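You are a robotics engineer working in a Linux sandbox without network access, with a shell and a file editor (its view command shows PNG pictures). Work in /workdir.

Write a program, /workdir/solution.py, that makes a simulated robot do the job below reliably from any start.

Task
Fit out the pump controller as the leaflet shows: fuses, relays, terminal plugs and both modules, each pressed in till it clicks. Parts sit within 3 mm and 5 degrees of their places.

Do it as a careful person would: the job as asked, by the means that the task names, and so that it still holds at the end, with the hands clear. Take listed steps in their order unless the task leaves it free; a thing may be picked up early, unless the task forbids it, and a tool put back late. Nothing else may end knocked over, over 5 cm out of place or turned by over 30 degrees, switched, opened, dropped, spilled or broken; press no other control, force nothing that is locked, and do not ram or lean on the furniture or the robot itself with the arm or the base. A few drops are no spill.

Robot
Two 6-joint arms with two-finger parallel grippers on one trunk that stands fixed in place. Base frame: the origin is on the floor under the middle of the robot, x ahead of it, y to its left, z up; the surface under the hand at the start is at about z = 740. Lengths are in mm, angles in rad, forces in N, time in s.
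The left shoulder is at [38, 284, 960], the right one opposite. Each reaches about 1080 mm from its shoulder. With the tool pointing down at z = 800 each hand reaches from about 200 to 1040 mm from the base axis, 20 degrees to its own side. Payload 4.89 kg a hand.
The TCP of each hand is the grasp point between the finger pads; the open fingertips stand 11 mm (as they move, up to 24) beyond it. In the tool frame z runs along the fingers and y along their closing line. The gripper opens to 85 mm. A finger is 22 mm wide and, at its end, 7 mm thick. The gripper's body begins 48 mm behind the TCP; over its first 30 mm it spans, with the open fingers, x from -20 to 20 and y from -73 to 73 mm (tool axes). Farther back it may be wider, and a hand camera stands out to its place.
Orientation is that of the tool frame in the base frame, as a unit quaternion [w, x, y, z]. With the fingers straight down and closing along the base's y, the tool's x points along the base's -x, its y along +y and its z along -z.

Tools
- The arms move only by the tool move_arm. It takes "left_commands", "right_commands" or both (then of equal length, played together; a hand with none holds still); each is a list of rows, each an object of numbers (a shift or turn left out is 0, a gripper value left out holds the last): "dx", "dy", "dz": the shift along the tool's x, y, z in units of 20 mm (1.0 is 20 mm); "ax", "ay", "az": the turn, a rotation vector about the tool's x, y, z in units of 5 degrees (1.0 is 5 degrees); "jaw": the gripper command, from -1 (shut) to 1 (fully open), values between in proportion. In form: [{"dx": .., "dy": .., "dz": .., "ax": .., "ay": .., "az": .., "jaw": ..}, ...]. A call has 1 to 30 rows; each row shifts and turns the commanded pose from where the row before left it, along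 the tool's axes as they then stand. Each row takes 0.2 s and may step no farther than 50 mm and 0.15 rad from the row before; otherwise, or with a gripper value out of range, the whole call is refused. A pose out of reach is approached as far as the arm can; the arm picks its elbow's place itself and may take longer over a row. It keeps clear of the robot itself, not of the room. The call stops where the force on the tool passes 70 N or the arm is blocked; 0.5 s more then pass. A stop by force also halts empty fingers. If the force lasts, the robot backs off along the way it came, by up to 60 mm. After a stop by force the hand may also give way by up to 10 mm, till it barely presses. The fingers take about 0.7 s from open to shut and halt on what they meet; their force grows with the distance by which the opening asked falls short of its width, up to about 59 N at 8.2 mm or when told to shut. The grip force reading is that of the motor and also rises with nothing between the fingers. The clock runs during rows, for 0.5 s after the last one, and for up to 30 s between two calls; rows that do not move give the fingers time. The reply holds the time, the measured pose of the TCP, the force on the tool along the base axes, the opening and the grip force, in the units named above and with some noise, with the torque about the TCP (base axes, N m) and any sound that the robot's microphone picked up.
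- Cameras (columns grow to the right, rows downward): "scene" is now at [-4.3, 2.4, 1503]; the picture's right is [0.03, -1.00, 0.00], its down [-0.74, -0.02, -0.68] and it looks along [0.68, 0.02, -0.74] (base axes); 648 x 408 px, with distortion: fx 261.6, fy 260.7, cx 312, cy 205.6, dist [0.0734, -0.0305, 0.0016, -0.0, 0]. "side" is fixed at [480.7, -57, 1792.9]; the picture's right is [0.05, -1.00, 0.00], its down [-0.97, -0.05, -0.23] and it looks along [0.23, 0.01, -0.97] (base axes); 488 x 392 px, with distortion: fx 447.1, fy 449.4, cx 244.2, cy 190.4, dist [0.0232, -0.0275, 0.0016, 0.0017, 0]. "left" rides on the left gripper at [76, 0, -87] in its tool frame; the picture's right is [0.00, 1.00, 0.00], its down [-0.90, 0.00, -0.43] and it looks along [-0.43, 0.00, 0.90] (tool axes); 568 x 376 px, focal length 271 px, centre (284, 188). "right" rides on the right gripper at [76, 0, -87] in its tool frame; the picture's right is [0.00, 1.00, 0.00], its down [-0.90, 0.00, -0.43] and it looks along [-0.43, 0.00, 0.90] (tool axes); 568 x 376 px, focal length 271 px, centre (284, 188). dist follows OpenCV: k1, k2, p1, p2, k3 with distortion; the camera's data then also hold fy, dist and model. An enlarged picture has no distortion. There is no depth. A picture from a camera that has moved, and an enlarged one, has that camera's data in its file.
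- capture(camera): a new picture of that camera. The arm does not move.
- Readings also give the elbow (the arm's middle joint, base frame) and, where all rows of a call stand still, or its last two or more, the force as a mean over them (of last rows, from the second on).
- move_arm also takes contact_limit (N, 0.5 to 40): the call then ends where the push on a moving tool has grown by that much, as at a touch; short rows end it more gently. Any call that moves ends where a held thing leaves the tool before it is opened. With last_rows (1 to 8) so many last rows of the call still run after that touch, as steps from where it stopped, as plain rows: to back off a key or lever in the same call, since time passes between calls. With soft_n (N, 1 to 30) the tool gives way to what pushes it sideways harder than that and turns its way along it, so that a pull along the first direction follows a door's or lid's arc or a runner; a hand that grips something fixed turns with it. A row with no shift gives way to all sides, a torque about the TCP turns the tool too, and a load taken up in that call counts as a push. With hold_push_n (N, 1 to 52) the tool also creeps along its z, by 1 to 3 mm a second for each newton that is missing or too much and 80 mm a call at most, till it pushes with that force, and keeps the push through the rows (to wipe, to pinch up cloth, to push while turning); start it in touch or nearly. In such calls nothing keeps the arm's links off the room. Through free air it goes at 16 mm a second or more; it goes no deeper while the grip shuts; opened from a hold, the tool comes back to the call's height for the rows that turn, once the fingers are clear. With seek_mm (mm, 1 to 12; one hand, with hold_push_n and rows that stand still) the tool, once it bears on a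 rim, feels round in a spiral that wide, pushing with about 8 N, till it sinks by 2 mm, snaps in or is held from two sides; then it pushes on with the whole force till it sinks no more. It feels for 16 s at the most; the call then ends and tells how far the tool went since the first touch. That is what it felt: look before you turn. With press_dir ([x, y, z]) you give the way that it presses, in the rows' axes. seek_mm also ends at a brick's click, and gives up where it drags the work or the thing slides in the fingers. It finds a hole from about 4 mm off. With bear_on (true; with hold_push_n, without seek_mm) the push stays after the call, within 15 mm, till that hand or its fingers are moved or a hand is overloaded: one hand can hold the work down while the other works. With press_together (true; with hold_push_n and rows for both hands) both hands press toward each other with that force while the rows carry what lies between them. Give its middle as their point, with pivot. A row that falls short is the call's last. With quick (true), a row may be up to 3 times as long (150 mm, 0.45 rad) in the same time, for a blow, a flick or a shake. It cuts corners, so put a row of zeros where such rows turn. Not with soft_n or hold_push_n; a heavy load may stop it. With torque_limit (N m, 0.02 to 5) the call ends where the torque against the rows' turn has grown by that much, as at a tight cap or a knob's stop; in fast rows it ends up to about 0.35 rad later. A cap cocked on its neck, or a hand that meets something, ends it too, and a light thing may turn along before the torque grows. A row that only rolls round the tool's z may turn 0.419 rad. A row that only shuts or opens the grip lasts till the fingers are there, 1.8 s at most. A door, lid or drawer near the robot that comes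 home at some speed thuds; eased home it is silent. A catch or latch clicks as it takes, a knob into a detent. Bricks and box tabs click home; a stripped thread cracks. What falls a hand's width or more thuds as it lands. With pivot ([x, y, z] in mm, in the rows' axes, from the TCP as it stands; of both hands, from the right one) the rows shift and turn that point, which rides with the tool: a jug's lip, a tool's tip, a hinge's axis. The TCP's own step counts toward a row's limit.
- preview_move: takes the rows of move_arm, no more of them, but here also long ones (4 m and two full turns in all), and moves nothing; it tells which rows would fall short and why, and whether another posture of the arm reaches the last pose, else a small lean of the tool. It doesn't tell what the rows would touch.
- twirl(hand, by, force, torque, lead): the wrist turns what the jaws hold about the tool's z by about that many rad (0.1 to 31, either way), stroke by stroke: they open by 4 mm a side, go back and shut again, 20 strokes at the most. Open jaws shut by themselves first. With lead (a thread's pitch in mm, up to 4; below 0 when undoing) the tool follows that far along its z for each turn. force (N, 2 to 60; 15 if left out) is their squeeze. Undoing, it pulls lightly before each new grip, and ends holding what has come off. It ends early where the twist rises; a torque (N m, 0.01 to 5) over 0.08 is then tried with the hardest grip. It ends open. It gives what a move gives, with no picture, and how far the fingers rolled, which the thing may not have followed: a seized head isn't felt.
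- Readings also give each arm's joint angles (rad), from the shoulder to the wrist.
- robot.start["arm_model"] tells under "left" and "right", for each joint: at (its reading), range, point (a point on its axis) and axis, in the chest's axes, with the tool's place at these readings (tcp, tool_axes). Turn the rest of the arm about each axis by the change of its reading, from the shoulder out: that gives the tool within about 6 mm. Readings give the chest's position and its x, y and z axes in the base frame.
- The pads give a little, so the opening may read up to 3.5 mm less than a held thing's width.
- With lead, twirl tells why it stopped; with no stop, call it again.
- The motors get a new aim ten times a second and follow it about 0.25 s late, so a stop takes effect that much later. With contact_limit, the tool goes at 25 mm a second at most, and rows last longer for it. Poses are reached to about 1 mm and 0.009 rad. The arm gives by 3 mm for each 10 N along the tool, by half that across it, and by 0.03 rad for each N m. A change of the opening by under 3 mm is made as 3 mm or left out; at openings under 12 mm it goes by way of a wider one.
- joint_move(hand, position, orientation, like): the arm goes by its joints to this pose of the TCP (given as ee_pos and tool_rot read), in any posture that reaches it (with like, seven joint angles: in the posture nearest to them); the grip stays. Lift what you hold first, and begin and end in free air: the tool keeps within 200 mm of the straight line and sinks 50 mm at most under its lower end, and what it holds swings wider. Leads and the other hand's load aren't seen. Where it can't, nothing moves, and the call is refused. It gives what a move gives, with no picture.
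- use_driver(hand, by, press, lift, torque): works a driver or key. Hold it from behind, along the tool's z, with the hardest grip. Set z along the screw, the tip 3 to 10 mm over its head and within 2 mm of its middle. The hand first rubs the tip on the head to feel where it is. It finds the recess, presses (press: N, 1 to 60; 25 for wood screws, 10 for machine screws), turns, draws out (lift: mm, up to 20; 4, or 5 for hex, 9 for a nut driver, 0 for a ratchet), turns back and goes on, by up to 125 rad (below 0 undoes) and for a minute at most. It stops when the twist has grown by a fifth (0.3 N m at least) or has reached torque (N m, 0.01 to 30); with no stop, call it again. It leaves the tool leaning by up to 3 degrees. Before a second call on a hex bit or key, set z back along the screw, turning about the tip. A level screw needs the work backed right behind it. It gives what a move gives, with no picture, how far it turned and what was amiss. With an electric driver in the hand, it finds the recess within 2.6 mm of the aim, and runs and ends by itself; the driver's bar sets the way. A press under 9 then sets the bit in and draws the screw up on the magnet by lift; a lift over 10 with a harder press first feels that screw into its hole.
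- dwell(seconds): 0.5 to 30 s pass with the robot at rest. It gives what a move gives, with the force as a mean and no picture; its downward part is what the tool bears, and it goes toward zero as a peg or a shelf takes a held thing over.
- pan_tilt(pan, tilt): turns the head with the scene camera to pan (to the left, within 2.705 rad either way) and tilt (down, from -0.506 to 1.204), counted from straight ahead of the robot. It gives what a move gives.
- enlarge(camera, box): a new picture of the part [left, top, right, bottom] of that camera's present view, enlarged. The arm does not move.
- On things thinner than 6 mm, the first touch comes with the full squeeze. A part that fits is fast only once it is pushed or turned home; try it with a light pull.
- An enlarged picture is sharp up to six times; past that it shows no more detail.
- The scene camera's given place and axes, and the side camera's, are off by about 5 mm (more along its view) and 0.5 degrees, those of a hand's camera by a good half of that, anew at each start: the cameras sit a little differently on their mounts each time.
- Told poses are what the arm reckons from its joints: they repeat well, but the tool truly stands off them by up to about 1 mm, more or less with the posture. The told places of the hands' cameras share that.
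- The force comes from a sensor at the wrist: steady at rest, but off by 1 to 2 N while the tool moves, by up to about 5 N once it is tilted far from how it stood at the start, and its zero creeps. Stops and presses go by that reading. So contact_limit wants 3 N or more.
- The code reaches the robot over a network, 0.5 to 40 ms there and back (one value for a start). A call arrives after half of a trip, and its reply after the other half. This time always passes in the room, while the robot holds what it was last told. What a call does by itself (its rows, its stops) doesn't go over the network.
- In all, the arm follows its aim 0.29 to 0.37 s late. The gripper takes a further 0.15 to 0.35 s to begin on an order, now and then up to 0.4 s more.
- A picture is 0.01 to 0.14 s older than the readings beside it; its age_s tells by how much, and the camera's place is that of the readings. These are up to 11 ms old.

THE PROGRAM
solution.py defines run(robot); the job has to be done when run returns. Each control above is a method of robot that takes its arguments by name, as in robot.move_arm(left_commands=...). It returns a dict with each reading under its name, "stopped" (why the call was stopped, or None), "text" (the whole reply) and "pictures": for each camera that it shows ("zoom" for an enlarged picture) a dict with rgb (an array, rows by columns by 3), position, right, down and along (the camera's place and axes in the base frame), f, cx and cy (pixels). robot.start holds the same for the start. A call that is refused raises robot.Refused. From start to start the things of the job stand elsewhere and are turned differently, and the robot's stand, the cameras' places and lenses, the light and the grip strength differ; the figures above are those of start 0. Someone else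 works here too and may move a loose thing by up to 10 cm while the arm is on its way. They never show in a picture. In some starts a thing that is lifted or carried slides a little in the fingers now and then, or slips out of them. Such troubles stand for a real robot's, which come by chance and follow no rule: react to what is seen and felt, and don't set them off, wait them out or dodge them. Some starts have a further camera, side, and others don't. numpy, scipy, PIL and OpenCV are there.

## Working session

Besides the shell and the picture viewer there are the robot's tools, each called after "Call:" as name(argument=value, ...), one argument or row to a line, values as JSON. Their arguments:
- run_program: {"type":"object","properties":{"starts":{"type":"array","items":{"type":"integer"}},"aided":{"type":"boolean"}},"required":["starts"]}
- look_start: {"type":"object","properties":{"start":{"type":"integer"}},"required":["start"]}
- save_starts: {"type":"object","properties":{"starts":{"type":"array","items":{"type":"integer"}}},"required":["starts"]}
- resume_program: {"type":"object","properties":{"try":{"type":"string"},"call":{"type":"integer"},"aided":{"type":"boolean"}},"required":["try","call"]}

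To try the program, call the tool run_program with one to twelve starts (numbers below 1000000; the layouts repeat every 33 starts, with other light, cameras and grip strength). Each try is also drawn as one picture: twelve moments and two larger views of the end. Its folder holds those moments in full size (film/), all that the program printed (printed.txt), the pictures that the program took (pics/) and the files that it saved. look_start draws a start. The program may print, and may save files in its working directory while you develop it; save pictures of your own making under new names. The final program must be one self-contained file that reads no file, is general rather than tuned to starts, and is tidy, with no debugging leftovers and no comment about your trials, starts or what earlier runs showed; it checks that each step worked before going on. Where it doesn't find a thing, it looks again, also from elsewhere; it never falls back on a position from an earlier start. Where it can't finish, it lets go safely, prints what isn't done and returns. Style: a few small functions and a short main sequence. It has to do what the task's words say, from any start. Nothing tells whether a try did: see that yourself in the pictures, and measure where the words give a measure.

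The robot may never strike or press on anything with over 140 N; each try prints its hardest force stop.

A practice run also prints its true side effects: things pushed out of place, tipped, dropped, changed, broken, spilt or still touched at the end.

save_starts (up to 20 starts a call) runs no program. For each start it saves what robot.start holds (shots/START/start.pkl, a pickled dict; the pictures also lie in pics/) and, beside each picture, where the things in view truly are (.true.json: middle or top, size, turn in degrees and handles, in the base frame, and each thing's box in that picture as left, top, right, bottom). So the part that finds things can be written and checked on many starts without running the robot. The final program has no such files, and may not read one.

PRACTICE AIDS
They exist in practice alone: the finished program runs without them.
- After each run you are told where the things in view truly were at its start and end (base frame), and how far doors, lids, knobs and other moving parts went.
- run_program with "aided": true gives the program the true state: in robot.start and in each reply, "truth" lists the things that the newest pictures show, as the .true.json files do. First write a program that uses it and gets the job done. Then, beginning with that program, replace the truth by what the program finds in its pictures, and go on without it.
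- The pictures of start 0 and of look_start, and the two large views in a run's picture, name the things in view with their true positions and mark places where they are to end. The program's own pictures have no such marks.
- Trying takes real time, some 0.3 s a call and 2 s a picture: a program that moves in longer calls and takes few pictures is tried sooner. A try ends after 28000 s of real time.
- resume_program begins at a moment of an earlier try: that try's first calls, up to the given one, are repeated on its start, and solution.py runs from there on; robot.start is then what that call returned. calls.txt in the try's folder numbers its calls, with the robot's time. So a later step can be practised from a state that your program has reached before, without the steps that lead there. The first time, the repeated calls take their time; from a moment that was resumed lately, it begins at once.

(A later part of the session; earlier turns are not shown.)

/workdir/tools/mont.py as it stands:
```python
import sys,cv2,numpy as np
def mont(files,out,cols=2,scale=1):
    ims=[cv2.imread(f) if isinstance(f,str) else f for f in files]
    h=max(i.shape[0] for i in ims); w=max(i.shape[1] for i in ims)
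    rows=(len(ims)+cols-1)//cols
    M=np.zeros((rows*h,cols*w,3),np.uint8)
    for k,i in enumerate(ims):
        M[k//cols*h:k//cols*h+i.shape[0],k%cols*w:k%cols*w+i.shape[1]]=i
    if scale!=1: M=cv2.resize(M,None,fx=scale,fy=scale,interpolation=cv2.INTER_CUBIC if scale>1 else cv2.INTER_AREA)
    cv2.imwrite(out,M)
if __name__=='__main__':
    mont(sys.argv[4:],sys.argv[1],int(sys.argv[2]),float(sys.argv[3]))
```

```bash
cd /workdir && cat src/6_plan.py src/7_skills.py; cat dev/trace.py
```

```text
# ---------------------------------------------------------------- planning

PLAY, RUN_UP = 8, 35    # how much wider than a part the fingers open, and from how far they come in


@lru_cache
def grasps(shape):
    """Ways to hold a part: the tool's poses in its frame, the widths, and how unsure each hold is."""
    body, key = shape.boxes[:2]
    pinches = [(X, body), (Y, body)]
    if shape is not FUSE:
        pinches.append((Z, key + [0 * Z, shape.extent[0, 1] * Z]))
    cloud, found = RANDOM.uniform(-0.5, 0.5, (4000, 3)), []
    for (closing, box), sign, angle in product(pinches, (1, -1), np.arange(24) * np.pi / 12):
        size, along = np.ptp(box, axis=0), carry(turn(closing * angle), np.roll(closing, 1))
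        width, axes = closing @ size, np.column_stack([np.cross(sign * closing, along), sign * closing, along])
        sideways, _, ahead = (cloud * size @ axes).T
        for depth, offset in product((-9, -6, -2.5, 0, 3), (0, -6, 6)):
            share = np.mean((abs(sideways - offset) < 11) & (ahead < depth))
            area = share * size.prod() / width
            if area > 65 or share > 0.9:
                found.append((pose(box.mean(0), axes) @ pose((offset, 0, depth - fingertip(width))), width,
                              150 / area + abs(offset) / 10))
    return [np.array(column) for column in zip(*found)]


def guises(part):
    """The poses that a part may be taken to have as it lies: a fuse is the same all round."""
    if part.shape is not FUSE:
        return part.frame[None]
    length = part.frame[:3, 0]
    across = unit(np.cross(Z, length + 1e-6 * X))
    level = pose(part.middle, np.column_stack([length, across, np.cross(length, across)]))
    rolled = level @ turn(np.outer((0, -0.3, 0.3, -0.6, 0.6), X))
    return np.concatenate([rolled, rolled @ turn(np.pi * Z)])


def efforts(arm, part, frames, holds, widths):
    """How awkward it is for the arm to have the part at each of the frames by each of the holds."""
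    tools = frames[:, None] @ holds
    tilt = np.arccos(np.clip(-tools[..., 2, 2], -1, 1))
    room = np.zeros(tilt.shape)
    for width in set(widths):
        live = (tilt < 1.1) & (widths == width)
        live[live] = np.minimum(*[arm.posture(pose(rise * Z) @ tools[live] @ pose(-back * Z))[0]
                                  for rise, back in ((10, RUN_UP), (60, 0))]) > 4
        hand = hand_boxes(width, width + PLAY)
        hand[hand[:, 1, 2] < 0] += [[-3], [3]]
        hand[:, 0, 2] -= RUN_UP
        room[live] = arm.room(tools[live], hand, part)
    return np.where(room > 0.3, tilt + tilt ** 4 + 1.5 / np.maximum(room, 0.3), np.inf)


def resting_poses(bench, part):
    """Poses in which a part stands firmly on free spots of the table."""
    front = bench.table.shape.solids[0][1][:, 0].min()
    spots = pose(list(product(np.arange(front + 70, 900, 25), range(-350, 351, 25), [TABLE_Z])))
    free = bench.room(bounds(block(2, 2, (0, 20))), spots, (part, bench.table), ample=150.0)
    spots = spots[fittest(part.shape, spots, free - apart(spots, pose((600, 0, TABLE_Z)), 0) / 4, 2, 200)]
    poses = []
    for face in FACES:
        corners = carry(face, np.vstack([block(*box.T) for box in part.shape.boxes]) - part.shape.middle)
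        height = -corners[:, 2].min()
        if np.ptp(corners[corners[:, 2] < 2 - height, :2], axis=0).min() > 6:
            poses += [spot @ turn(Z * k * np.pi / 4) @ pose(height * Z) @ face @ pose(-part.shape.middle)
                      for spot in spots for k in range(8)]
    return np.array(poses)


def next_move(bench, part, whim):
    """The first leg of the easiest way to the seat: arm, the part's pose, hold, width and where to set it.

    The place is None for the seat. Whim adds chance to the choice, so that a new try differs from the last."""
    holds, widths, risks = grasps(part.shape)
    price = 2 + risks + whim * RANDOM.random((2, len(holds)))
    starts, stops = guises(part), (pose(6 * Z * (part.shape is FUSE) + 2 * Z) @ bench.seat(part))[None]
    take = np.array([efforts(arm, part, starts, holds, widths) for arm in bench.arms])
    slant = np.arccos(unit(bench.arms[0].camera(holds)[:, :3, 3] - part.shape.middle)[:, 2])
    for bearable in (9, np.inf):
        put = np.array([efforts(arm, part, stops, holds, widths) for arm in bench.arms])
        put[:, 0] += 14 * np.maximum(slant - 0.7, 0)    # a camera that looks from the side cannot line the part up
        to_go = np.r_[0, np.full(len(stops) - 1, np.inf)]
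        wobble = (carry(stops[1:], part.shape.middle)[:, 2] - TABLE_Z) / 15
        for _ in range(4):
            onward = price + (put + to_go[:, None]).min(1)
            to_go[1:] = (put[:, 1:] + onward[:, None]).min((0, 2)) + wobble
        total = take + onward[:, None]
        if total.min() < bearable:
            side, start, grasp = np.unravel_index(total.argmin(), total.shape)
            stop = (put[side, :, grasp] + to_go).argmin()
            return bench.arms[side], starts[start], holds[grasp], widths[grasp], stops[stop] if stop else None
        stops = np.concatenate([stops[:1], resting_poses(bench, part)])
    raise Setback("the fingers cannot get at it")


# ---------------------------------------------------------------- skills

def glance(arm, part, axis=None):
    """The part's pose as the hand camera sees it from where it is; None if it is not about where it should be.

    One picture tells little of depth and turn, so these are kept unless another pose fits clearly better."""
    shape, views = part.shape, [arm.view(part.middle, part.shape.radius + 14, part)]
    sight = unit(part.middle - views[0].eye)
    kept, support, _ = snap(shape, part.frame, views, (0.3, 0.2, 0.12), 0.01, sight, turns=False)
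    starts = jostled(shape, part.frame, 4 if support > 0.55 else 50, axis)
    moved, worth = max([outline_match(shape, start, views, axis) for start in starts], key=merit)
    if support > max(0.35, 0.88 * worth) and apart(kept, part.frame, 0) < 2.5:
        return kept
    return moved if worth > 0.35 else None


def pick(arm, part, hold, width):
    """Grips a part by that hold and lifts it."""
    middle = part.shape.middle
    arm.open_to(width + PLAY)
    arm.travel(part.frame @ hold @ pose(-RUN_UP * Z))
    seen = glance(arm, part)
    if seen is None or apart(seen, part.frame, 15) > 5:
        raise Setback("it has moved")
    part.frame = seen
    arm.settle(seen @ hold @ pose(-RUN_UP * Z))
    if not arm.feel_to(seen @ hold):
        raise Setback("the fingers met something")
    arm.settle(seen @ hold)
    arm.open_to(0)
    if abs(arm.opening - width) > 4:
        arm.open_to(width + PLAY)
        raise Setback("the fingers did not get hold of it")
    lay = inv(arm.tool) @ seen
    step = np.r_[turn_vector(lay @ hold) * Y, (carry(lay, middle) - carry(inv(hold), middle)) * (X + Z)]
    arm.held, arm.grip = part, nudged(inv(hold), step, middle)
    if not arm.feel_to(pose(15 * Z) @ arm.tool) or arm.shift(35 * Z):
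        raise Setback("it did not come up with the fingers")


def check_grip(arm):
    """Sees how the part sits in the fingers."""
    frame = glance(arm, arm.held, arm.tool[:3, 1]) if arm.opening > 4 else None
    if frame is None:
        raise Setback("it has slipped")
    arm.held.frame, arm.grip = frame, inv(arm.tool) @ frame


def bear_down(arm, point, target, most):
    """Lowers a point of the tool onto a target and pushes till it clicks or bears with that force; then eases off.

    In the air it keeps over the target, in touch it gives way sideways. Tells whether it clicked."""
    free, clicks, strain = arm.force, arm.clicks, np.zeros(3)
    for count in range(1, 45):
        load, miss, before = arm.force - free, target - carry(arm.tool, point), arm.tool[:3, 3]
        if arm.clicks > clicks or load[2] > most or miss[2] > 4:
            break
        touching = norm(load) > 2
        step = np.clip(0.1 * load if touching else miss / min(count, 4), -5, 5) * (X + Y) - 1.5 * Z
        if arm.shift(step):
            return arm.clicks > clicks
        strain = strain * touching + step - (arm.tool[:3, 3] - before)
    if load[2] > 6:
        arm.shift(-strain * (1 - 3 / load[2]))
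    return arm.clicks > clicks


def let_go(arm):
    """Opens the fingers and draws them back."""
    arm.held = None
    arm.open_to(arm.opening + PLAY)
    arm.feel_to(arm.tool @ pose(-RUN_UP * Z))


def put(bench, arm, place):
    """Stands the held part at a place on the table or, with None, sets it into its socket. Tells whether it clicked."""
    part, seating = arm.held, place is None
    place, rim = (bench.seat(part), max(7, -part.shape.extent[0, 0, 2])) if seating else (place, 0)
    arm.travel(pose((rim + 20) * Z) @ place @ inv(arm.grip))
    check_grip(arm)
    close = pose((rim + 7) * Z) @ place @ inv(arm.grip)
    if arm.room(pose(-7 * Z) @ close[None], without=part)[0] < -3 or not arm.feel_to(close):
        raise Setback("it sits askew in the fingers")
    most = 2
    if seating:
        check_grip(arm)
        if not sight_controller(bench, arm, part):
            raise Setback("the socket is not where it was")
        place, most = bench.seat(part), 8 if part.shape is FUSE else 40
    clicked = bear_down(arm, arm.grip[:3, 3], place[:3, 3], most)
    let_go(arm)
    return clicked


def press(bench, part):
    """Presses on a part that sits in its socket with shut fingers, till it clicks or plainly goes no farther."""
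    top = bench.seat(part) @ pose(part.shape.extent[0, 1] * Z)
    tools = top @ turn(np.outer(np.arange(4), Z * np.pi / 2)) @ pose(fingertip(0) * Z, DOWN)
    hand, above = hand_boxes(0, 0), pose(28 * Z) @ tools
    ease = [np.minimum(np.minimum(arm.room(tools, hand, part), arm.room(above, hand, part)), 3)
            + (2, 0, 2, 0) - apart(tools, arm.tool, 100) / 200 for arm in bench.arms]
    side, way = np.unravel_index(np.argmax(ease), (2, 4))
    arm = bench.arms[side]
    arm.open_to(0)
    arm.travel(above[way])
    arm.feel_to(pose(12 * Z) @ tools[way])
    bear_down(arm, fingertip(0) * Z, top[:3, 3], 56)
    part.frame = pose((carry(arm.tool, fingertip(0) * Z) - top[:3, 3]) * Z) @ bench.seat(part)
    arm.shift(30 * Z)


def off_seat(bench, part):
    """How far a part is beside its seat, how far above it, and by what angle it is turned from it."""
    local = inv(bench.seat(part)) @ guises(part)
    return np.array([norm(local[0, :2, 3]), abs(local[0, 2, 3]), norm(turn_vector(local), axis=1).min()])


def inspect(bench, part):
    """Checks from two sides that a part is where it was left, and finds it anew if it is not."""
    arm, views = bench.arm_for(part.middle), []
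    for _ in range(2):
        arm.look_at(part.middle, 175, Z, views)
        views.append(arm.view(part.middle, part.shape.radius + 20, part))
    if off_seat(bench, part)[0] < 10:
        sight_controller(bench, arm, part)
    frame, worth = max([match(part.shape, start, views) for start in jostled(part.shape, part.frame, 16)], key=merit)
    if worth < 0.55:
        return find(bench, part)
    part.frame = frame


def lay_aside(bench, arm):
    """Lowers whatever the fingers hold onto a free spot of the table or, failing that, where they are."""
    part, stops = arm.held, resting_poses(bench, arm.held)
    cost = efforts(arm, part, stops, inv(arm.grip)[None], np.array([arm.opening]))[:, 0]
    tool = stops[np.argmin(cost + carry(stops, part.shape.middle)[:, 2] / 10)] @ inv(arm.grip)
    if np.isinf(cost.min()):
        tool = pose(carry(stops[0], part.shape.middle) + 30 * Z, DOWN)
    with suppress(Setback):
        arm.travel(pose(30 * Z) @ tool)
    arm.feel_to(pose((TABLE_Z - arm.tool[2, 3]) * Z) @ arm.tool)


def free_hands(bench):
    """Puts down what a hand holds, unless that sits fast, and takes the hands up from the bench."""
    for arm in bench.arms:
        if arm.held:
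            arm.open_to(0)
            if arm.opening < 4:
                arm.held = None
            else:
                if arm.feel_to(pose(20 * Z) @ arm.tool):
                    lay_aside(bench, arm)
                let_go(arm)
        for way in (-arm.tool[:3, 2], Z, Z - X):
            if arm.room(arm.tool[None])[0] < 8:
                arm.feel_to(pose(RUN_UP * way) @ arm.tool)


# ---------------------------------------------------------------- the job

HOME, ENTERED = (2.5, 2.8, 0.08), (2.2, 9.5, 0.2)    # limits of off_seat for a part that is home, and one that is set in


def fit(bench, part):
    """Gets one part into its seat. Tells whether it was pressed in and is seen to be home."""
    unsure, clicked, pressed = part.frame is None, False, False
    for attempt in range(24):
        try:
            if unsure:
                free_hands(bench)
                check_controller(bench, part)
                find(bench, part)
                unsure = False
            offset = off_seat(bench, part)
            if (clicked or pressed) and all(offset < HOME):
                return True
            if not pressed and all(offset < ENTERED):
                press(bench, part)
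                pressed = True
            else:
                if pressed and part.shape is RELAY and offset[0] < 1.2 and offset[1] > 6.5:
                    part.frame = part.frame @ turn(np.pi * Z)    # it stands on its key, so it is the wrong way round
                clicked = pressed = False
                arm, part.frame, hold, width, place = next_move(bench, part, np.clip(attempt / 2 - 1, 0, 3))
                pick(arm, part, hold, width)
                clicked = put(bench, arm, place)
            inspect(bench, part)
        except (Setback, bench.robot.Refused) as trouble:
            print(f"{part.name}: {trouble}")
            unsure = True
    return False


def run(robot):
    bench = Bench(robot)
    to_do = list(bench.parts)
    with suppress(Setback, robot.Refused):
        survey(bench)
        find_parts(bench)
        while to_do and fit(bench, to_do[0]):
            to_do.pop(0)
    with suppress(Setback, robot.Refused):
        free_hands(bench)
        bench.park()
    print("not done: " + ", ".join(part.name for part in to_do) if to_do else "all parts are home")


# ======================= development tracer (not part of the final program)
import pickle, time, os, builtins, traceback
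np.set_printoptions(precision=1, suppress=True, linewidth=220)
_LOG = open('log.txt', 'w'); _S = dict(calls=0, t=0, pic=0, best=None, bench=None)
def log(*a): builtins.print('%d %.0f' % (_S['calls'], _S['t']), *a, file=_LOG, flush=True)
def print(*a):
    log('!!', *a); _S['pic'] += 1
    if a[0][:3] in ('end', 'Tra', 'not', 'all'): builtins.print(_S['calls'], *a)
def _six(T): return np.r_[T[:3, 3], np.degrees(turn_vector(T))]
def _diff(A, B, p=(0, 0, 0)): return np.r_[carry(A, p) - carry(B, p), np.degrees(turn_vector(A @ inv(B)))]
def _save(tag, shape, frame, views):
    ims = []
    for v in views:
        im = v.rgb[:, :, ::-1].copy()
        if frame is not None:
            for q in v.project(carry(frame, visible_edges(shape, frame, v)[0]))[0]: cv2.circle(im, tuple(int(a) for a in q * 16), 12, (255, 0, 255), -1, cv2.LINE_AA, 4)
        cv2.putText(im, '%d %s' % (_S['calls'], tag), (5, 22), 0, .8, (0, 255, 255), 2); ims.append(im)
    os.makedirs('dbg', exist_ok=True)
    for k, im in enumerate(ims): cv2.imwrite('dbg/%04d_%s%d.jpg' % (_S['calls'], tag, k), im)
class _Robot:
    def __init__(s, r): s.r, s.start, s.Refused = r, r.start, r.Refused
    def __getattr__(s, name):
        def call(**k):
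            r = getattr(s.r, name)(**k); _S['calls'] += 1; _S['t'] = r.get('time', _S['t'])
            if name == 'move_arm':
                h = 'left' if 'left_commands' in k else 'right'; o = {a: b for a, b in k.items() if 'commands' not in a}
                extra = [l for l in r['text'].split('\n') if not l.startswith(('left', 'right', 'time', 'chest', 'head', 'stops so'))]
                if r['stopped'] or 'jaw' in k[h + '_commands'][0] or 'heard' in r['text'] or norm(r[h + '_contact_force']) > 8 and 'bd' not in _S:
                    log('    mv', h[0], o, np.array(r[h + '_ee_pos']), 'F', np.array(r[h + '_contact_force']), 'op', r[h + '_opening'], ' | '.join(extra).replace('the force on the tool changed by as much as was asked', 'TOUCH').split(';')[0][:160])
            return r
        return call
def _wrap(name, after=None, before=None):
    f = globals()[name]
    def g(*a, **k):
        if before: before(*a, **k)
        r = f(*a, **k)
        if after: after(r, *a, **k)
        return r
    globals()[name] = g
def _m(r, shape, frame, views, axis=None):
    if _S['best'] is None or r[1] > _S['best'][1]: _S['best'] = (r[0], r[1], views)
def _clear(*a, **k): _S['best'] = None
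def _gl(r, arm, part, axis=None):
    F, m, V = _S['best']; R = inv(arm.tool); log('  glance' if axis is None else '  grip', '%.2f' % _S['kept'][1], _diff(R @ _S['kept'][0], R @ part.frame, part.shape.middle)[:3], '%.2f' % m, _diff(R @ F, R @ part.frame, part.shape.middle), 'NONE' if r is None else '' if np.allclose(r[:3, :3], part.frame[:3, :3], atol=1e-4) else 'MOVED'); _save('glance' if axis is None else 'grip', part.shape, F if r is None else r, V)
def _sn(r, shape, frame, views, *a, **k):
    _S['snap'] = (r, views)
    if 'turns' in k: _S['kept'] = r
def _ss0(bench, arm, part): _S['ctl'] = bench.controller.frame
def _ss(ok, bench, arm, part):
    r, V = _S['snap']; log('  seat %.2f' % r[1], _diff(r[0], _S['ctl'], part.seat), '' if ok else 'NOT SEEN'); _save('seat', CONTROLLER, r[0], V)
_wrap('sight_controller', _ss, _ss0)
def _in(r, bench, part):
    F, m, V = _S['best']; log(' inspect %.2f' % m, _diff(part.frame, _S['was'], part.shape.middle), 'off', np.array(off_seat(bench, part)) * (1, 1, 57.3)); _save('insp', part.shape, F, V)
def _in0(bench, part): _S['best'] = None; _S['was'] = part.frame
def _tilt(T): return round(np.degrees(np.arccos(min(1, -T[2, 2]))) * np.sign(T[2, 0] + 1e-3))
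def _nm(r, bench, part, whim):
    arm, F, H, w, stop = r; G = bench.seat(part) if stop is None else stop
    log('PLAN', part.name, arm.side, 'w %.0f' % w, part.middle, _tilt(F @ H), '>', _tilt(G @ H), 'seat' if stop is None else G[:3, 3], 'cpu %.0f' % time.process_time())
def _state(bench, part, *a):
    _S['bench'] = bench; os.makedirs('state', exist_ok=True); A = (CONTROLLER, CARTON, *PARTS_BOARDS, LEAFLET)
    pickle.dump(dict(table=bench.table.shape.solids, fix=[(t.name, A.index(t.shape), t.frame) for t in bench.fixtures[1:]], parts=[{k: v for k, v in vars(p).items() if k != 'shape'} for p in bench.parts],
                     at=bench.parts.index(part), E=[a.mount_error for a in bench.arms], C=bench.plan_error), open('state/%d.pkl' % _S['calls'], 'wb'))
_wrap('outline_match', _m); _wrap('snap', _sn); _wrap('glance', _gl, _clear); _wrap('inspect', _in, _in0); _wrap('next_move', _nm, _state)
_wrap('find_part', lambda r, shape, views, point: (log('  find_part', len(views), '%.2f' % r[1], carry(r[0], shape.middle), 'up', r[0][2, :3]), _save('find', shape, r[0], views)))
_wrap('find', None, lambda bench, part: log('FIND', part.name))
_wrap('take_plan', lambda r, bench: (log('take_plan'), _save('plan', None, None, [View(*bench.plan)])))
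_wrap('snap_near', lambda r, thing, view, axis=None: (log('  near', thing.name, '%.2f' % r[1], _diff(r[0], thing.frame)), _save('near', thing.shape, r[0], [view])))
_wrap('calibrate', lambda r, arm, c: log('calib', arm.side, _six(arm.mount_error), _six(c.frame)))
def _bd0(arm, point, target, most): _S['bd'] = (arm, point, target, arm.force, [])
def _bd(r, arm, point, target, most):
    T = _S.pop('bd')[4]; k = next((i for i, t in enumerate(T) if t[1][2] > 2), len(T) - 1)
    log('  bear %d %s' % (most, 'CLICK' if r else '-'), 'lat', T[max(k - 1, 0)][0][:2], ' '.join('%.1f/%.0f' % (t[0][2], t[1][2]) for t in T[k:]), 'end', T[-1][0][:2], 'Flat', T[max(len(T) - 2, 0)][1][:2], T[-1][1][:2], 'cop', *[np.cross(Z, t[2] * 1000 - T[0][2] * 1000 + np.cross(t[3], t[1]))[:2] / t[1][2] for t in T if t[1][2] > 12][:2])
_wrap('bear_down', _bd, _bd0)
_read = Arm.read
def _rd(self, reply):
    _read(self, reply)
    if 'bd' in _S:
        arm, point, target, free, T = _S['bd']; R = self.bench.controller.frame[:3, :3]; T.append(((carry(arm.tool, point) - target) @ R, (arm.force - free) @ R, np.array(reply[arm.side + '_torque']) @ R, (arm.tool[:3, 3] - target) @ R))
Arm.read = _rd
_wrap('press', None, lambda bench, part: (_state(bench, part), log('PRESS', part.name, 'home tcp z %.1f' % (bench.seat(part)[2, 3] + part.shape.extent[0, 1, 2] + fingertip(0)))))
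_wrap('fit', lambda r, bench, part: log('FIT', part.name, r, _six(inv(bench.seat(part)) @ part.frame) if r else ''))
_run = run
def run(robot):
    if RESUME:
        D = pickle.load(open(RESUME, 'rb')); A = (CONTROLLER, CARTON, *PARTS_BOARDS, LEAFLET); _S['calls'] = int(os.path.basename(RESUME)[:-4])
        bench = Bench(_Robot(robot)); bench.plan_error = D['C']
        bench.table, bench.controller, *_ = bench.fixtures = [Thing('table', Shape(D['table'], boxes=[block(4000, 4000, (0, TABLE_Z))]), frame=np.eye(4))] + [Thing(n, A[i], frame=F) for n, i, F in D['fix']]
        for p, d in zip(bench.parts, D['parts']): vars(p).update(d)
        for a, E in zip(bench.arms, D['E']): a.mount_error = E
        for part in bench.parts[D['at']:][:RESUME_N]:
            if not fit(bench, part): break
        return
    try: _run(_Robot(robot))
    except Exception: print('Tra', traceback.format_exc()[-500:])
    import resource; print('end sb=%d t=%.0f cpu=%.0f mem=%d' % (_S['pic'] - 1, _S['t'], time.process_time(), resource.getrusage(0).ru_maxrss / 1024))
RESUME = None; RESUME_N = 11
```

```bash
cd /workdir && cat tools/pic.sh tools/lg.sh tools/sub.py dev/st.py; ls runs; ls runs/013_start2/pics | wc -l; ls runs/013_start2/pics | grep -E "^(259|273|416|582|624|656)"; df -h . | tail -1
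```

```text
#!/bin/bash
# pic.sh cols scale  RUN from to pattern [RUN from to pattern ...] -> /tmp/m.png
cd /workdir; c=$1; s=$2; shift 2; F=""
while [ $# -ge 4 ]; do F="$F $(ls runs/$1/dbg/* | awk -F/ -v a=$2 -v b=$3 '{n=substr($NF,1,4)+0} n>=a && n<=b' | grep -E "$4")"; shift 4; done
python3 tools/mont.py /tmp/m.png $c $s $F
#!/bin/bash
# lg.sh RUN FROM TO [pattern]
awk -v a=$2 -v b=$3 '$1>=a && $1<=b' /workdir/runs/$1/log.txt | grep -E "${4:-.}" | sed -E 's/^([0-9]+) [0-9]+ +/\1 /; s/ +/ /g; s/\[ /[/g; s/ \]/]/g; s/-?0\.([] ])/0\1/g; s/\.([] ])/\1/g; s/\((left|right) hand\)//' | cut -c1-${5:-170}
def sub(p,*pairs):
    s=open(p).read()
    for a,b in zip(pairs[::2],pairs[1::2]):
        assert a in s,a; s=s.replace(a,b)
    open(p,'w').write(s)
def fun(p,name,new):
    import re
    s=open(p).read(); m=re.search(r'^( *)def %s\(.*?(?=\n\n\1(?:def |@)|\n\n\n|\n*\Z)'%name,s,re.S|re.M); assert m,name
    open(p,'w').write(s[:m.start()]+new.strip('\n')+s[m.end():])
import sys,glob,json,pickle,numpy as np,cv2,os
sys.path.insert(0,'/workdir/dev'); import lib as L; from lib import *; from fake import Fake
np.set_printoptions(precision=2,suppress=True,linewidth=200)
def load(run,call):
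    fs=sorted(glob.glob(f'/workdir/runs/{run}/state/*.pkl'),key=lambda f:abs(int(os.path.basename(f)[:-4])-call)); D=pickle.load(open(fs[0],'rb'))
    A=(CONTROLLER,CARTON,*PARTS_BOARDS,LEAFLET); b=Bench(Fake(L,0)); b.plan_error=D['C']
    b.table,b.controller,*_=b.fixtures=[Thing('table',Shape(D['table'],boxes=[block(4000,4000,(0,TABLE_Z))]),frame=np.eye(4))]+[Thing(n,A[i],frame=F) for n,i,F in D['fix']]
    for p,d in zip(b.parts,D['parts']): p.frame=d['frame']
    for a,E in zip(b.arms,D['E']): a.mount_error=E
    return b
def pics(run): return sorted(glob.glob(f'/workdir/runs/{run}/pics/*zoom.json'),key=lambda f:int(os.path.basename(f).split('_')[0]))
def view(f,arm,scenery=()):
    j=json.load(open(f)); j['rgb']=cv2.imread(glob.glob(f[:-5]+'.[pj][np]g')[0])[:,:,::-1].copy(); return View(j,camera_frame(j)@arm.mount_error,scenery)
003_start0
004_start0
005_start0
006_start0
007_start0
008_start1
008_start2
008_start3
008_start5
009_start10
009_start11
009_start12
009_start21
009_start22
009_start30
009_start32
009_start4
009_start6
009_start7
009_start8
009_start9
010_start0
010_start5
011_start21
011_start3
011_start5
011_start8
012_start12
012_start5
013_start1
013_start2
013_start21
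013_start3
013_start5
013_start8
014_start5
015_start2
016_start2
017_start2
018_start0
018_start22
018_start30
018_start4
018_start6
018_start7
018_start8
1364
259_zoom.json
259_zoom.png
273_zoom.json
273_zoom.png
416_zoom.json
416_zoom.png
582_zoom.json
582_zoom.png
624_zoom.json
624_zoom.png
656_zoom.json
656_zoom.png
/dev/vda        252G  5.7G   76G   7% /
```

```bash
cd /workdir && python3 tools/ins.py '01[378]*' fuse | cut -c1-230 | head -90
```

```text
1:149 fuse l w10 15>15 B2 [0.4 -0.5] 5.1/4..5.1/4 I.86[0.2 5.5 0.3] B56*  4.9/4..0.1/14 I.86[0.3 0.4 0.6]
1:204 fuse l w10 0>0 B2 [-0.1 -0.4] 6.5/4..6.5/4 I.88[0.3 6.3 0.6] B56*  4.9/2..-0.7/9 I.86[0.3 0.1 0.2]
1:254 fuse l w10 15>15 B2 [0.4 -0.1] 5.8/2..5.8/2 I.86[0.4 5.5 0.2] B56*  4.7/3..-0.2/10 I.86[0.5 0.1 0.3]
2:154 fuse l w38 -17>0 B2 [0.1 0.2] 6.4/2..6.4/2 I.87[0.3 6.7 0.2] B56*  4.7/4..-0.5/11 I.83[0.6 0.7 0.7]
2:206 fuse r w10 15>15 B2 [-0.1 -0.5] 6.2/2..6.2/2 ! it is nowhere to be s ! it is nowhere to be s ! it is nowhere to be s
2:996 fuse r w10 4>60 STAGE B2 [-0.6 -0.6] -0.0/3..-0.0/3 I.65[264 7.5 92.3]
2:1022 fuse r w10 -30>60 B2 [0.5 -0.2] 5.2/3..5.2/3 I.79[0.3 6.1 0] B56*  5.6/3..0.7/12 I.80[0.2 0.6 0.2]
2:1075 fuse l w10 15>15 B2 [-0.1 -0.3] 5.3/2..5.3/2 I.82[0.2 5.8 0.2] B56*  4.7/4..-0.7/11 I.81[0.5 0.9 0.9]
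21:163 fuse l w10 15>15 B2 [0 -0.2] 5.4/4..5.4/4 I.77[0.6 5.9 0.1] B56*  4.5/4..-0.5/11 I.76[0.4 0.3 0.5]
21:218 fuse l w10 15>15 B2 [-0.5 0.3] 5.6/2..5.6/2 I.79[0.9 6.1 0.3] B56*  4.7/3..-0.5/12 I.75[0.6 0.1 0.3]
21:268 fuse l w10 15>15 B2 [0.1 -0.1] 4.9/4..4.9/4 I.79[0 6.1 0.6] B56*  4.7/3..0.3/8 I.80[0.1 0.8 0.2]
3:155 fuse l w10 1>0 B2 [-0.5 0.4] 8.1/2..8.1/2 I.86[0.4 6 0.1] B56*  4.7/3..-0.6/11 I.82[0.3 0.2 0.5]
3:209 fuse l w10 0>0 MV B2 [-0.2 0.1] 6.0/3..6.0/3 I.84[0.7 6.1 3.2] B56*  4.8/3..-0.7/12 I.79[0.5 0.1 0.5]
3:261 fuse l w10 0>0 B2 [-0.1 -0.3] 7.1/4..7.1/4 I.86[0.1 6.1 0.2] B56*  4.6/4..-0.1/8 I.82[0.7 0.2 0.6]
5:163 fuse l w38 0>0 B2 [0.1 0.2] 7.0/2..7.0/2 I.86[0.1 6.2 0.2] B56*  5.5/3..-0.1/10 I.82[0.2 0.4 0.3]
5:215 fuse l w10 15>15 B2 [-0.3 -0.6] 4.9/4..4.9/4 I.83[0.2 5.9 0.5] B56*  5.3/3..0.2/10 I.86[0.3 0.7 0.6]
5:264 fuse l w38 1>0 B2 [-0.4 -0.5] 6.4/3..6.4/3 I.81[32.2 6.6 0.6]
5:301 fuse l w38 0>0 B2 [-0.3 0.5] 7.0/3..7.0/3 I.85[1 7.2 3.3] B56*  6.2/4..0.9/8 I.85[0.1 0.8 0.5]
8:157 fuse l w10 15>15 MV B2 [0.6 -0.4] 1.2/2..1.2/2 I.61[5.6 2.9 6.7] ! the fingers cannot ge
8:194 fuse r w10 31>15 MV B2 [0.6 -0.2] -0.6/4..-0.6/4 I.56[3.9 1.3 3] ! the fingers cannot ge
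8:232 fuse r w10 46>30 B2 [0.3 -0.6] 7.3/3..7.3/3 I.54[3.7 6.5 13.4]
8:259 fuse r w10 28>15 ! there is no clear way ! there is no clear way ! there is no clear way ! there is no clear way ! there is no clear way ! there is no clear way ! there is no clear way
0:135 fuse l w10 0>0 MV MV B8 [0.2 -0.1] 8.2/4..8.1/9 I.83[0.4 7.1 0.2] B56*  5.3/3..-0.2/12 I.84[0.6 1 0.1]
0:187 fuse l w10 0>0 MV MV B8 [0.7 0.1] 8.1/2..7.5/8 I.91[391.1 40.9 7.7]
0:319 fuse r w10 8>15 ! the fingers did not g
0:361 fuse r w10 8>15 ! the fingers did not g
0:404 fuse r w10 8>15 ! the fingers did not g
0:444 fuse r w10 8>15 ! the fingers did not g
0:488 fuse r w10 7>15 ! the fingers did not g
0:530 fuse r w10 8>15 ! the fingers did not g
0:574 fuse l w10 18>15 ! it did not come up wi ! it is nowhere to be s ! it is nowhere to be s
0:1297 fuse l w10 -9>0 ! the fingers met somet
0:1463 fuse l w10 9>15 ! the fingers did not g
0:1505 fuse l w10 9>15 ! the fingers did not g
0:1544 fuse r w10 6>0 ! the fingers did not g
0:1660 fuse r w10 9>15 ! it sits askew in the 
0:1713 fuse r w10 0>0 MV ! it sits askew in the 
0:1763 fuse l w10 0>0 MV ! it sits askew in the 
0:1810 fuse l w10 0>0 MV ! it sits askew in the 
0:1858 fuse l w10 15>15 ! it sits askew in the 
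0:1907 fuse l w10 0>0 MV ! it sits askew in the 
0:1957 fuse l w10 0>0 MV ! it sits askew in the 
0:2007 fuse l w10 0>0 MV ! it sits askew in the 
0:2058 fuse l w10 0>0 MV ! it sits askew in the 
0:2109 fuse l w10 15>15 ! it sits askew in the  ! fuse, fuse, relay, re
22:141 fuse l w10 0>0 MV MV B8 [0.1 0.3] 6.9/4..6.8/10 I.84[0.7 6.2 1.7] B56*  5.3/2..-0.6/8 I.83[0.4 0.1 0.3]
22:192 fuse l w10 0>0 MV B8 [0.3 0.2] 6.6/4..6.5/10 I.86[0.1 6 0.2] B56*  4.7/4..-0.3/11 I.83[0.3 0.1 0.3]
22:245 fuse l w10 0>0 MV B8 [0.1 -0.2] 6.4/6..6.4/12 I.86[0.2 6.1 0.1] B56*  4.7/2..-0.9/10 I.84[0.3 0 0.3]
30:176 fuse l w10 0>0 MV MV B8 [0.2 0.7] 7.1/4..7.0/11 I.86[0.7 6.3 0.3] B56*  4.6/4..-0.4/10 I.83[0.6 0.4 0.2]
30:228 fuse l w10 0>0 MV MV B8 [-0.6 -0.9] 7.2/3..7.1/9 I.85[0.2 6.3 0.3] B56*  4.9/2..-0.6/8 I.83[0.7 0.5 0.2]
30:278 fuse l w38 0>0 MV B8 [-0.5 -0.3] 5.7/3..5.4/10 I.79[0.4 6.8 0.8] B56*  5.3/2..1.1/8 I.79[0.3 0.6 0.8]
4:135 fuse l w10 0>0 MV MV B8 [0.3 0.4] 6.5/3..6.4/10 I.88[0.5 6.3 0.3] B56*  4.6/3..-0.5/10 I.86[0.7 0.6 0.1]
4:193 fuse l w10 0>0 MV MV B8 [-0.1 0.3] 7.2/4..7.1/10 I.87[0.5 6.2 0.3] B56*  4.6/3..-0.5/7 I.86[0.5 0.7 0.1]
4:243 fuse l w10 0>0 ! it has moved
4:255 fuse l w10 0>0 MV B8 [0.1 -0.1] 7.6/2..7.6/9 I.86[1.6 7.2 6.2] B56*  4.7/3..-0.6/18 I.85[0.5 0.6 0.4]
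6:192 fuse l w10 25>0 MV MV B8 [-0.4 0.1] 6.8/4..6.7/10 I.80[0.3 6.5 0.2] B56*  4.9/4..0.3/13 I.84[0.2 0.4 0.1]
6:247 fuse l w10 0>0 MV MV B8 [0.6 -0.5] 6.7/4..6.4/11 I.75[34.3 6.8 27.6]
6:403 fuse l w38 0>0 ! the fingers met somet ! the fingers cannot ge ! the fingers cannot ge ! the fingers cannot ge ! the fingers cannot ge ! the fingers cannot ge ! the fingers cannot ge !
7:143 fuse l w10 14>15 ! it has moved
7:155 fuse l w10 0>0 ! it has moved
7:167 fuse l w10 0>0 MV MV B8 [-3.2 -0.1] 26.1/4..26.0/11 I.84[7.5 0.5 31.3] ! the fingers cannot ge ! the fingers cannot ge ! the fingers cannot ge ! the fingers cannot ge ! the fingers can
7:274 fuse l w10 51>15 ! it has moved
7:286 fuse r w10 0>60 STAGE B2 [-0.3 0.3] 1.8/3..1.8/3 I.76[272.3 7.8 92.1]
7:309 fuse r w10 -29>60 MV B8 [-0.1 0.7] 6.0/4..5.7/9 I.84[0.9 4.9 1] B56*  3.5/2..-1.9/15 I.86[0.9 0.1 0.4]
7:377 fuse l w38 0>0 ! it has moved
7:389 fuse l w38 1>0 ! it has moved
7:401 fuse l w38 1>0 ! it has moved
7:413 fuse r w10 13>15 ! it has moved
7:427 fuse r w10 -2>0 B8 [0.1 0.1] 8.9/3..8.7/12 I.82[1.7 6.1 2.8] B56*  3.9/3..-1.5/11 I.80[2.1 0.8 0.3]
7:484 fuse l w38 1>0 MV MV B8 [0.4 0.5] 6.2/2..5.0/9 I.82[1.7 5.9 0.6] B56*  2.9/3..-1.9/7 I.77[1.9 0 3.6]
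8:136 fuse l w10 0>0 MV MV B8 [-1.2 0.7] 19.7/2..19.6/10 I.81[5.7 5.3 15.6]
8:174 fuse l w10 -1>15 STAGE MV B2 [0.4 -0.1] 1.2/5..1.2/5 I.75[347.9 21.3 8]
8:198 fuse l w10 0>0 MV MV B8 [0.5 0.2] 7.3/4..6.7/11 I.84[0.6 6.7 0.1] B56*  5.7/3..-0.1/12 I.85[0.2 0.9 0.1]
8:249 fuse l w10 0>0 MV MV B8 [0.5 0.2] 8.4/3..8.1/10 I.83[0.4 6.9 0.2] B56*  5.5/2..0.0/8 I.84[0.6 0.6 0.3]
8:300 fuse l w38 0>0 MV MV B8 [0.5 -0.4] 6.7/4..6.6/10 I.86[0.8 6.8 0.3] B56*  5.1/3..1.1/8 I.86[0.6 1 0]
```

```bash
cd /workdir && python3 tools/mont.py /tmp/m.png 3 1 $(for n in 259 273 416 582 624 656; do echo runs/013_start2/pics/${n}_zoom.png; done)
```

```text
(no output)
```

View /tmp/m.png

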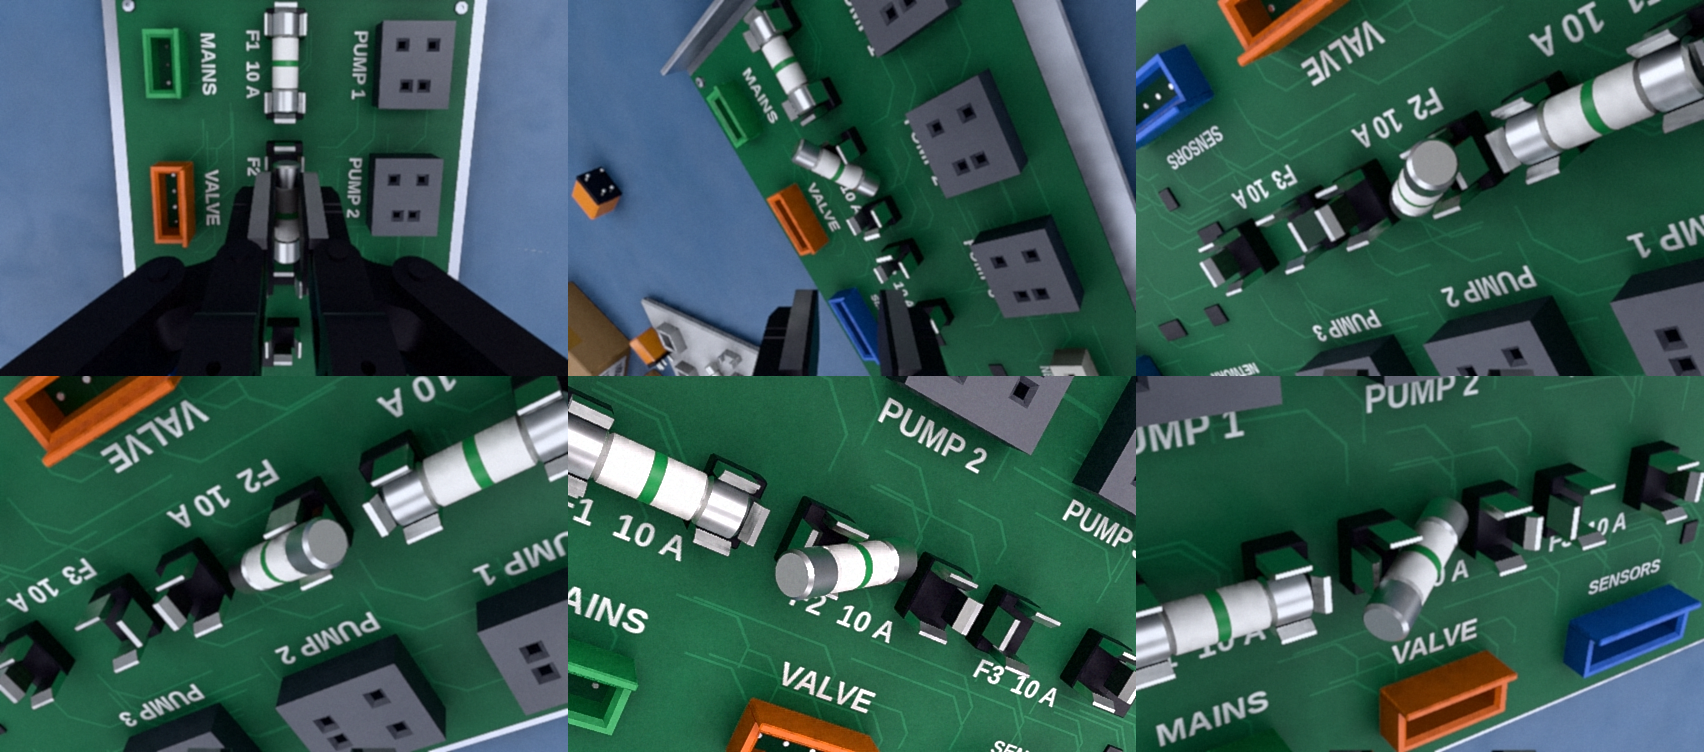

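```bash
cd /workdir && tools/lg.sh 013_start2 206 240; for r in 014_start5 015_start2 016_start2 017_start2; do echo == $r; head -30 runs/$r/log.txt | cut -c1-220; cat runs/$r/printed.txt | head -40 | cut -c1-200; done; tools/lg.sh 013_start5 264 301
```

```text
206 seat 0.80 [-0.2 -0.2 0.4 0.2 0.2 0] 
206 inspect 0.83 [0.4 -0.2 1.1 -0.2 -0.4 -0.6] off [0.6 0.7 0.7]
206 FIT fuse True
206 PLAN fuse right w 10 [593.6 297.8 745.9] 15 > 15 seat cpu 50
207 mv r {} [430.7 -597.9 1001.8] F [0.7 -0.3 0] op 18.5 
210 glance 0.70 [0.3 0.1 0.1 0.1 0.6 -0.2] 
217 mv r {} [592.8 298.6 767.9] F [1.5 -0.5 -0.4] op 9.9 
222 grip 0.72 [0.7 0.3 -0.3 0 -0.3 0] 
224 grip 0.72 [1.3 1 -1 0 -0.1 0] 
225 seat 0.78 [0.9 -0.3 0.8 -0.1 0.1 0.2] 
232 bear 2 - lat [-0.1 -0.5] 6.2/2 6.3/0 end [0.3 0.1] Flat [2.5 -1.1] [0.9 0.2]
233 mv r {} [725.1 -20.4 796.2] F [-0.2 -0.5 1.3] op 18.5 
239 seat 0.71 [0 0 0.2 0 0 0.1] 
239 FIND fuse
== 014_start5
== 015_start2
[725.2, -20.7, 796.3] [-0.3, -0.5, 1.1] 18.5
[724.1, -20.7, 799.2] [0.4, -0.6, 0.9] 18.5
[722.9, -19.9, 804.5] [-0.1, -0.3, 0.8] 18.5
[721.0, -18.9, 813.6] [0.1, -0.5, 0.6] 18.5
[717.0, -17.0, 830.1] [0.4, -0.4, 0.4] 18.5
== 016_start2
[725.2, -20.7, 796.3] [-0.3, -0.5, 1.1] 18.5
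[724.0, -20.8, 799.2] [-0.1, -0.6, 0.8] 18.5
[722.8, -19.8, 803.9] [0.0, -0.4, 0.9] 18.5
[720.4, -18.8, 813.9] [0.0, -0.3, 0.5] 18.5
[716.1, -16.9, 829.5] [0.1, -0.3, 0.5] 18.5
== 017_start2
[725.2, -20.7, 796.3] [0.0, -0.3, 1.0] [0.05, 0.07, -0.02] False
[725.0, -20.5, 795.9] [-0.8, 0.1, 2.8] [0.06, 0.06, -0.01] False
[725.6, -19.1, 794.8] [2.0, 3.3, 3.2] [0.21, 0.0, -0.01] False
[725.6, -19.1, 794.4] [2.6, 4.8, 6.1] [0.19, 0.01, -0.03] False
[725.6, -19.1, 794.3] [-1.2, 1.1, 8.7] [0.12, 0.08, -0.04] False
[725.6, -19.1, 794.0] [-2.2, 0.7, 10.5] [0.1, 0.08, -0.04] False
[725.5, -19.1, 793.9] [0.7, 0.9, 12.8] [0.11, 0.08, -0.05] False
[725.6, -19.1, 793.9] [-3.7, -0.3, 16.9] [0.08, 0.07, -0.06] False
[725.5, -19.1, 793.8] [-1.2, -0.2, 18.6] [0.09, 0.0, -0.04] False
[725.4, -19.0, 793.8] [-2.4, -3.1, 22.5] [-0.01, 0.01, -0.05] False
[725.4, -18.8, 793.6] [-2.5, -0.9, 24.5] [0.0, -0.01, -0.05] False
[725.4, -18.8, 793.6] [-1.7, -0.6, 22.3] [0.01, -0.01, -0.06] False
[725.3, -18.8, 793.6] [-0.2, -0.4, 1.3] [0.07, 0.04, -0.01] False
[716.9, -15.9, 811.8] [0.2, -0.3, 0.7] [0.03, 0.07, -0.05] False
264 seat 0.82 [0.4 0.5 0.4 0 -0.2 0] 
264 inspect 0.86 [0.1 0.5 -0.1 0 0.6 0.2] off [0.3 0.7 0.6]
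264 FIT fuse True
264 PLAN fuse left w 38 [947.2 353.5 745.6] 1 > 0 seat cpu 52
265 mv l {} [660.8 46.8 836.1] F [0.7 0.5 -0.5] op 46.0 
267 glance 0.84 [0.6 -0.7 -0.8 0.9 0 0.3] 
272 mv l {} [952.8 356.1 765.3] F [0.8 0.5 0] op 38.0 
276 grip 0.85 [0.7 -0.7 -0.3 0 0 0] 
278 grip 0.84 [0.5 -0.4 -0.7 0 0 0] 
279 seat 0.79 [-0.5 -0.1 0.6 0.1 -0.2 0] 
286 bear 2 - lat [-0.4 -0.5] 6.4/3 6.5/1 end [1.2 1.5] Flat [-0.3 -0.4] [-0.7 -0.1]
287 mv l {} [697.9 98.6 793.7] F [0.5 0.7 -0.2] op 46.7 
293 seat 0.81 [0.9 0.3 0.2 -0.2 0 0] 
293 FIND fuse
296 find_part 1 0.75 [699.6 60.8 760.9] up [0 0.9 -0.4]
301 find_part 3 0.72 [699.3 60.4 760.5] up [0 0.9 -0.4]
301 inspect 0.81 [1.8 -33.3 -13.1 1.9 149.9 98.5] off [32.2 6.6 0.6]
301 PLAN fuse left w 38 [699.3 60.4 760.5] 0 > 0 seat cpu 56head: cannot open 'runs/014_start5/log.txt' for reading: No such file or directory
head: cannot open 'runs/015_start2/log.txt' for reading: No such file or directory
head: cannot open 'runs/016_start2/log.txt' for reading: No such file or directory
head: cannot open 'runs/017_start2/log.txt' for reading: No such file or directory
```

```bash
cd /workdir && ls runs/014_start5 runs/014_start5/pics runs/015_start2/pics runs/016_start2/pics; cat runs/015_start2/calls.txt | tail -12 | cut -c1-200; cat runs/016_start2/calls.txt | tail -12 | cut -c1-200;  cat runs/014_start5/calls.txt | tail -8 | cut -c1-200
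```

```text
runs/014_start5:
calls.txt
d.pkl
film
film.png
pics
printed.txt
solution.py

runs/014_start5/pics:
000_left.json
000_left.png
000_right.json
000_right.png
000_scene.json
000_scene.png
000_side.json
000_side.png

runs/015_start2/pics:
268_zoom.json
268_zoom.png
270_zoom.json
270_zoom.png
272_zoom.json
272_zoom.png
274_zoom.json
274_zoom.png
276_zoom.json
276_zoom.png
278_zoom.json
278_zoom.png

runs/016_start2/pics:
269_zoom.json
269_zoom.png
271_zoom.json
271_zoom.png
273_zoom.json
273_zoom.png
275_zoom.json
275_zoom.png
277_zoom.json
277_zoom.png
279_zoom.json
279_zoom.png
232 394.4 s move_arm
233 394.4 s enlarge
234 395.8 s move_arm
235 395.8 s enlarge
236 396.9 s move_arm
237 396.9 s enlarge
238 397.9 s move_arm
239 397.9 s enlarge
240 398.9 s move_arm
241 398.9 s enlarge
242 400.0 s move_arm
243 400.0 s enlarge
232 394.4 s move_arm
233 394.4 s enlarge
234 395.8 s move_arm
235 395.8 s enlarge
236 396.9 s move_arm
237 396.9 s enlarge
238 397.9 s move_arm
239 397.9 s enlarge
240 398.9 s move_arm
241 398.9 s enlarge
242 400.0 s move_arm
243 400.0 s enlarge
133 146.9 s move_arm
134 147.9 s move_arm
135 148.9 s move_arm
136 149.9 s move_arm
137 150.9 s move_arm
138 151.9 s move_arm
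139 153.0 s move_arm
140 157.4 s move_arm
```

```bash
cd /workdir && cat runs/015_start2/solution.py | tail -22; diff runs/015_start2/solution.py runs/016_start2/solution.py; python3 tools/mont.py /tmp/m.png 3 1 $(ls runs/015_start2/pics/*.png | head -3) $(ls runs/016_start2/pics/*.png | head -3)
```

```text
def run(robot):
    bench = Bench(robot)
    to_do = list(bench.parts)
    with suppress(Setback, robot.Refused):
        survey(bench)
        find_parts(bench)
        while to_do and fit(bench, to_do[0]):
            to_do.pop(0)
    with suppress(Setback, robot.Refused):
        free_hands(bench)
        bench.park()
    print("not done: " + ", ".join(part.name for part in to_do) if to_do else "all parts are home")
def run(robot):
    ims=[]
    def pic(): ims.append(robot.enlarge(camera='right',box=[194,60,374,180])['pictures']['zoom']['rgb'])
    def mv(rows):
        r=robot.move_arm(right_commands=rows); print(r['right_ee_pos'],r['right_contact_force'],r['right_opening'])
    pic(); mv([{'jaw':17.9/42.5-1},{'dx':0}]); pic()
    for d in (3,5,10,17): mv([{'dz':-d/40}]*2); pic()
    cv2.imwrite('seq.png',np.vstack([np.hstack(ims[:3]),np.hstack(ims[3:])])[:,:,::-1])
1319c1319
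<     def pic(): ims.append(robot.enlarge(camera='right',box=[194,60,374,180])['pictures']['zoom']['rgb'])
---
>     def pic(): ims.append(robot.enlarge(camera='right',box=[179,165,389,305])['pictures']['zoom']['rgb'])
```

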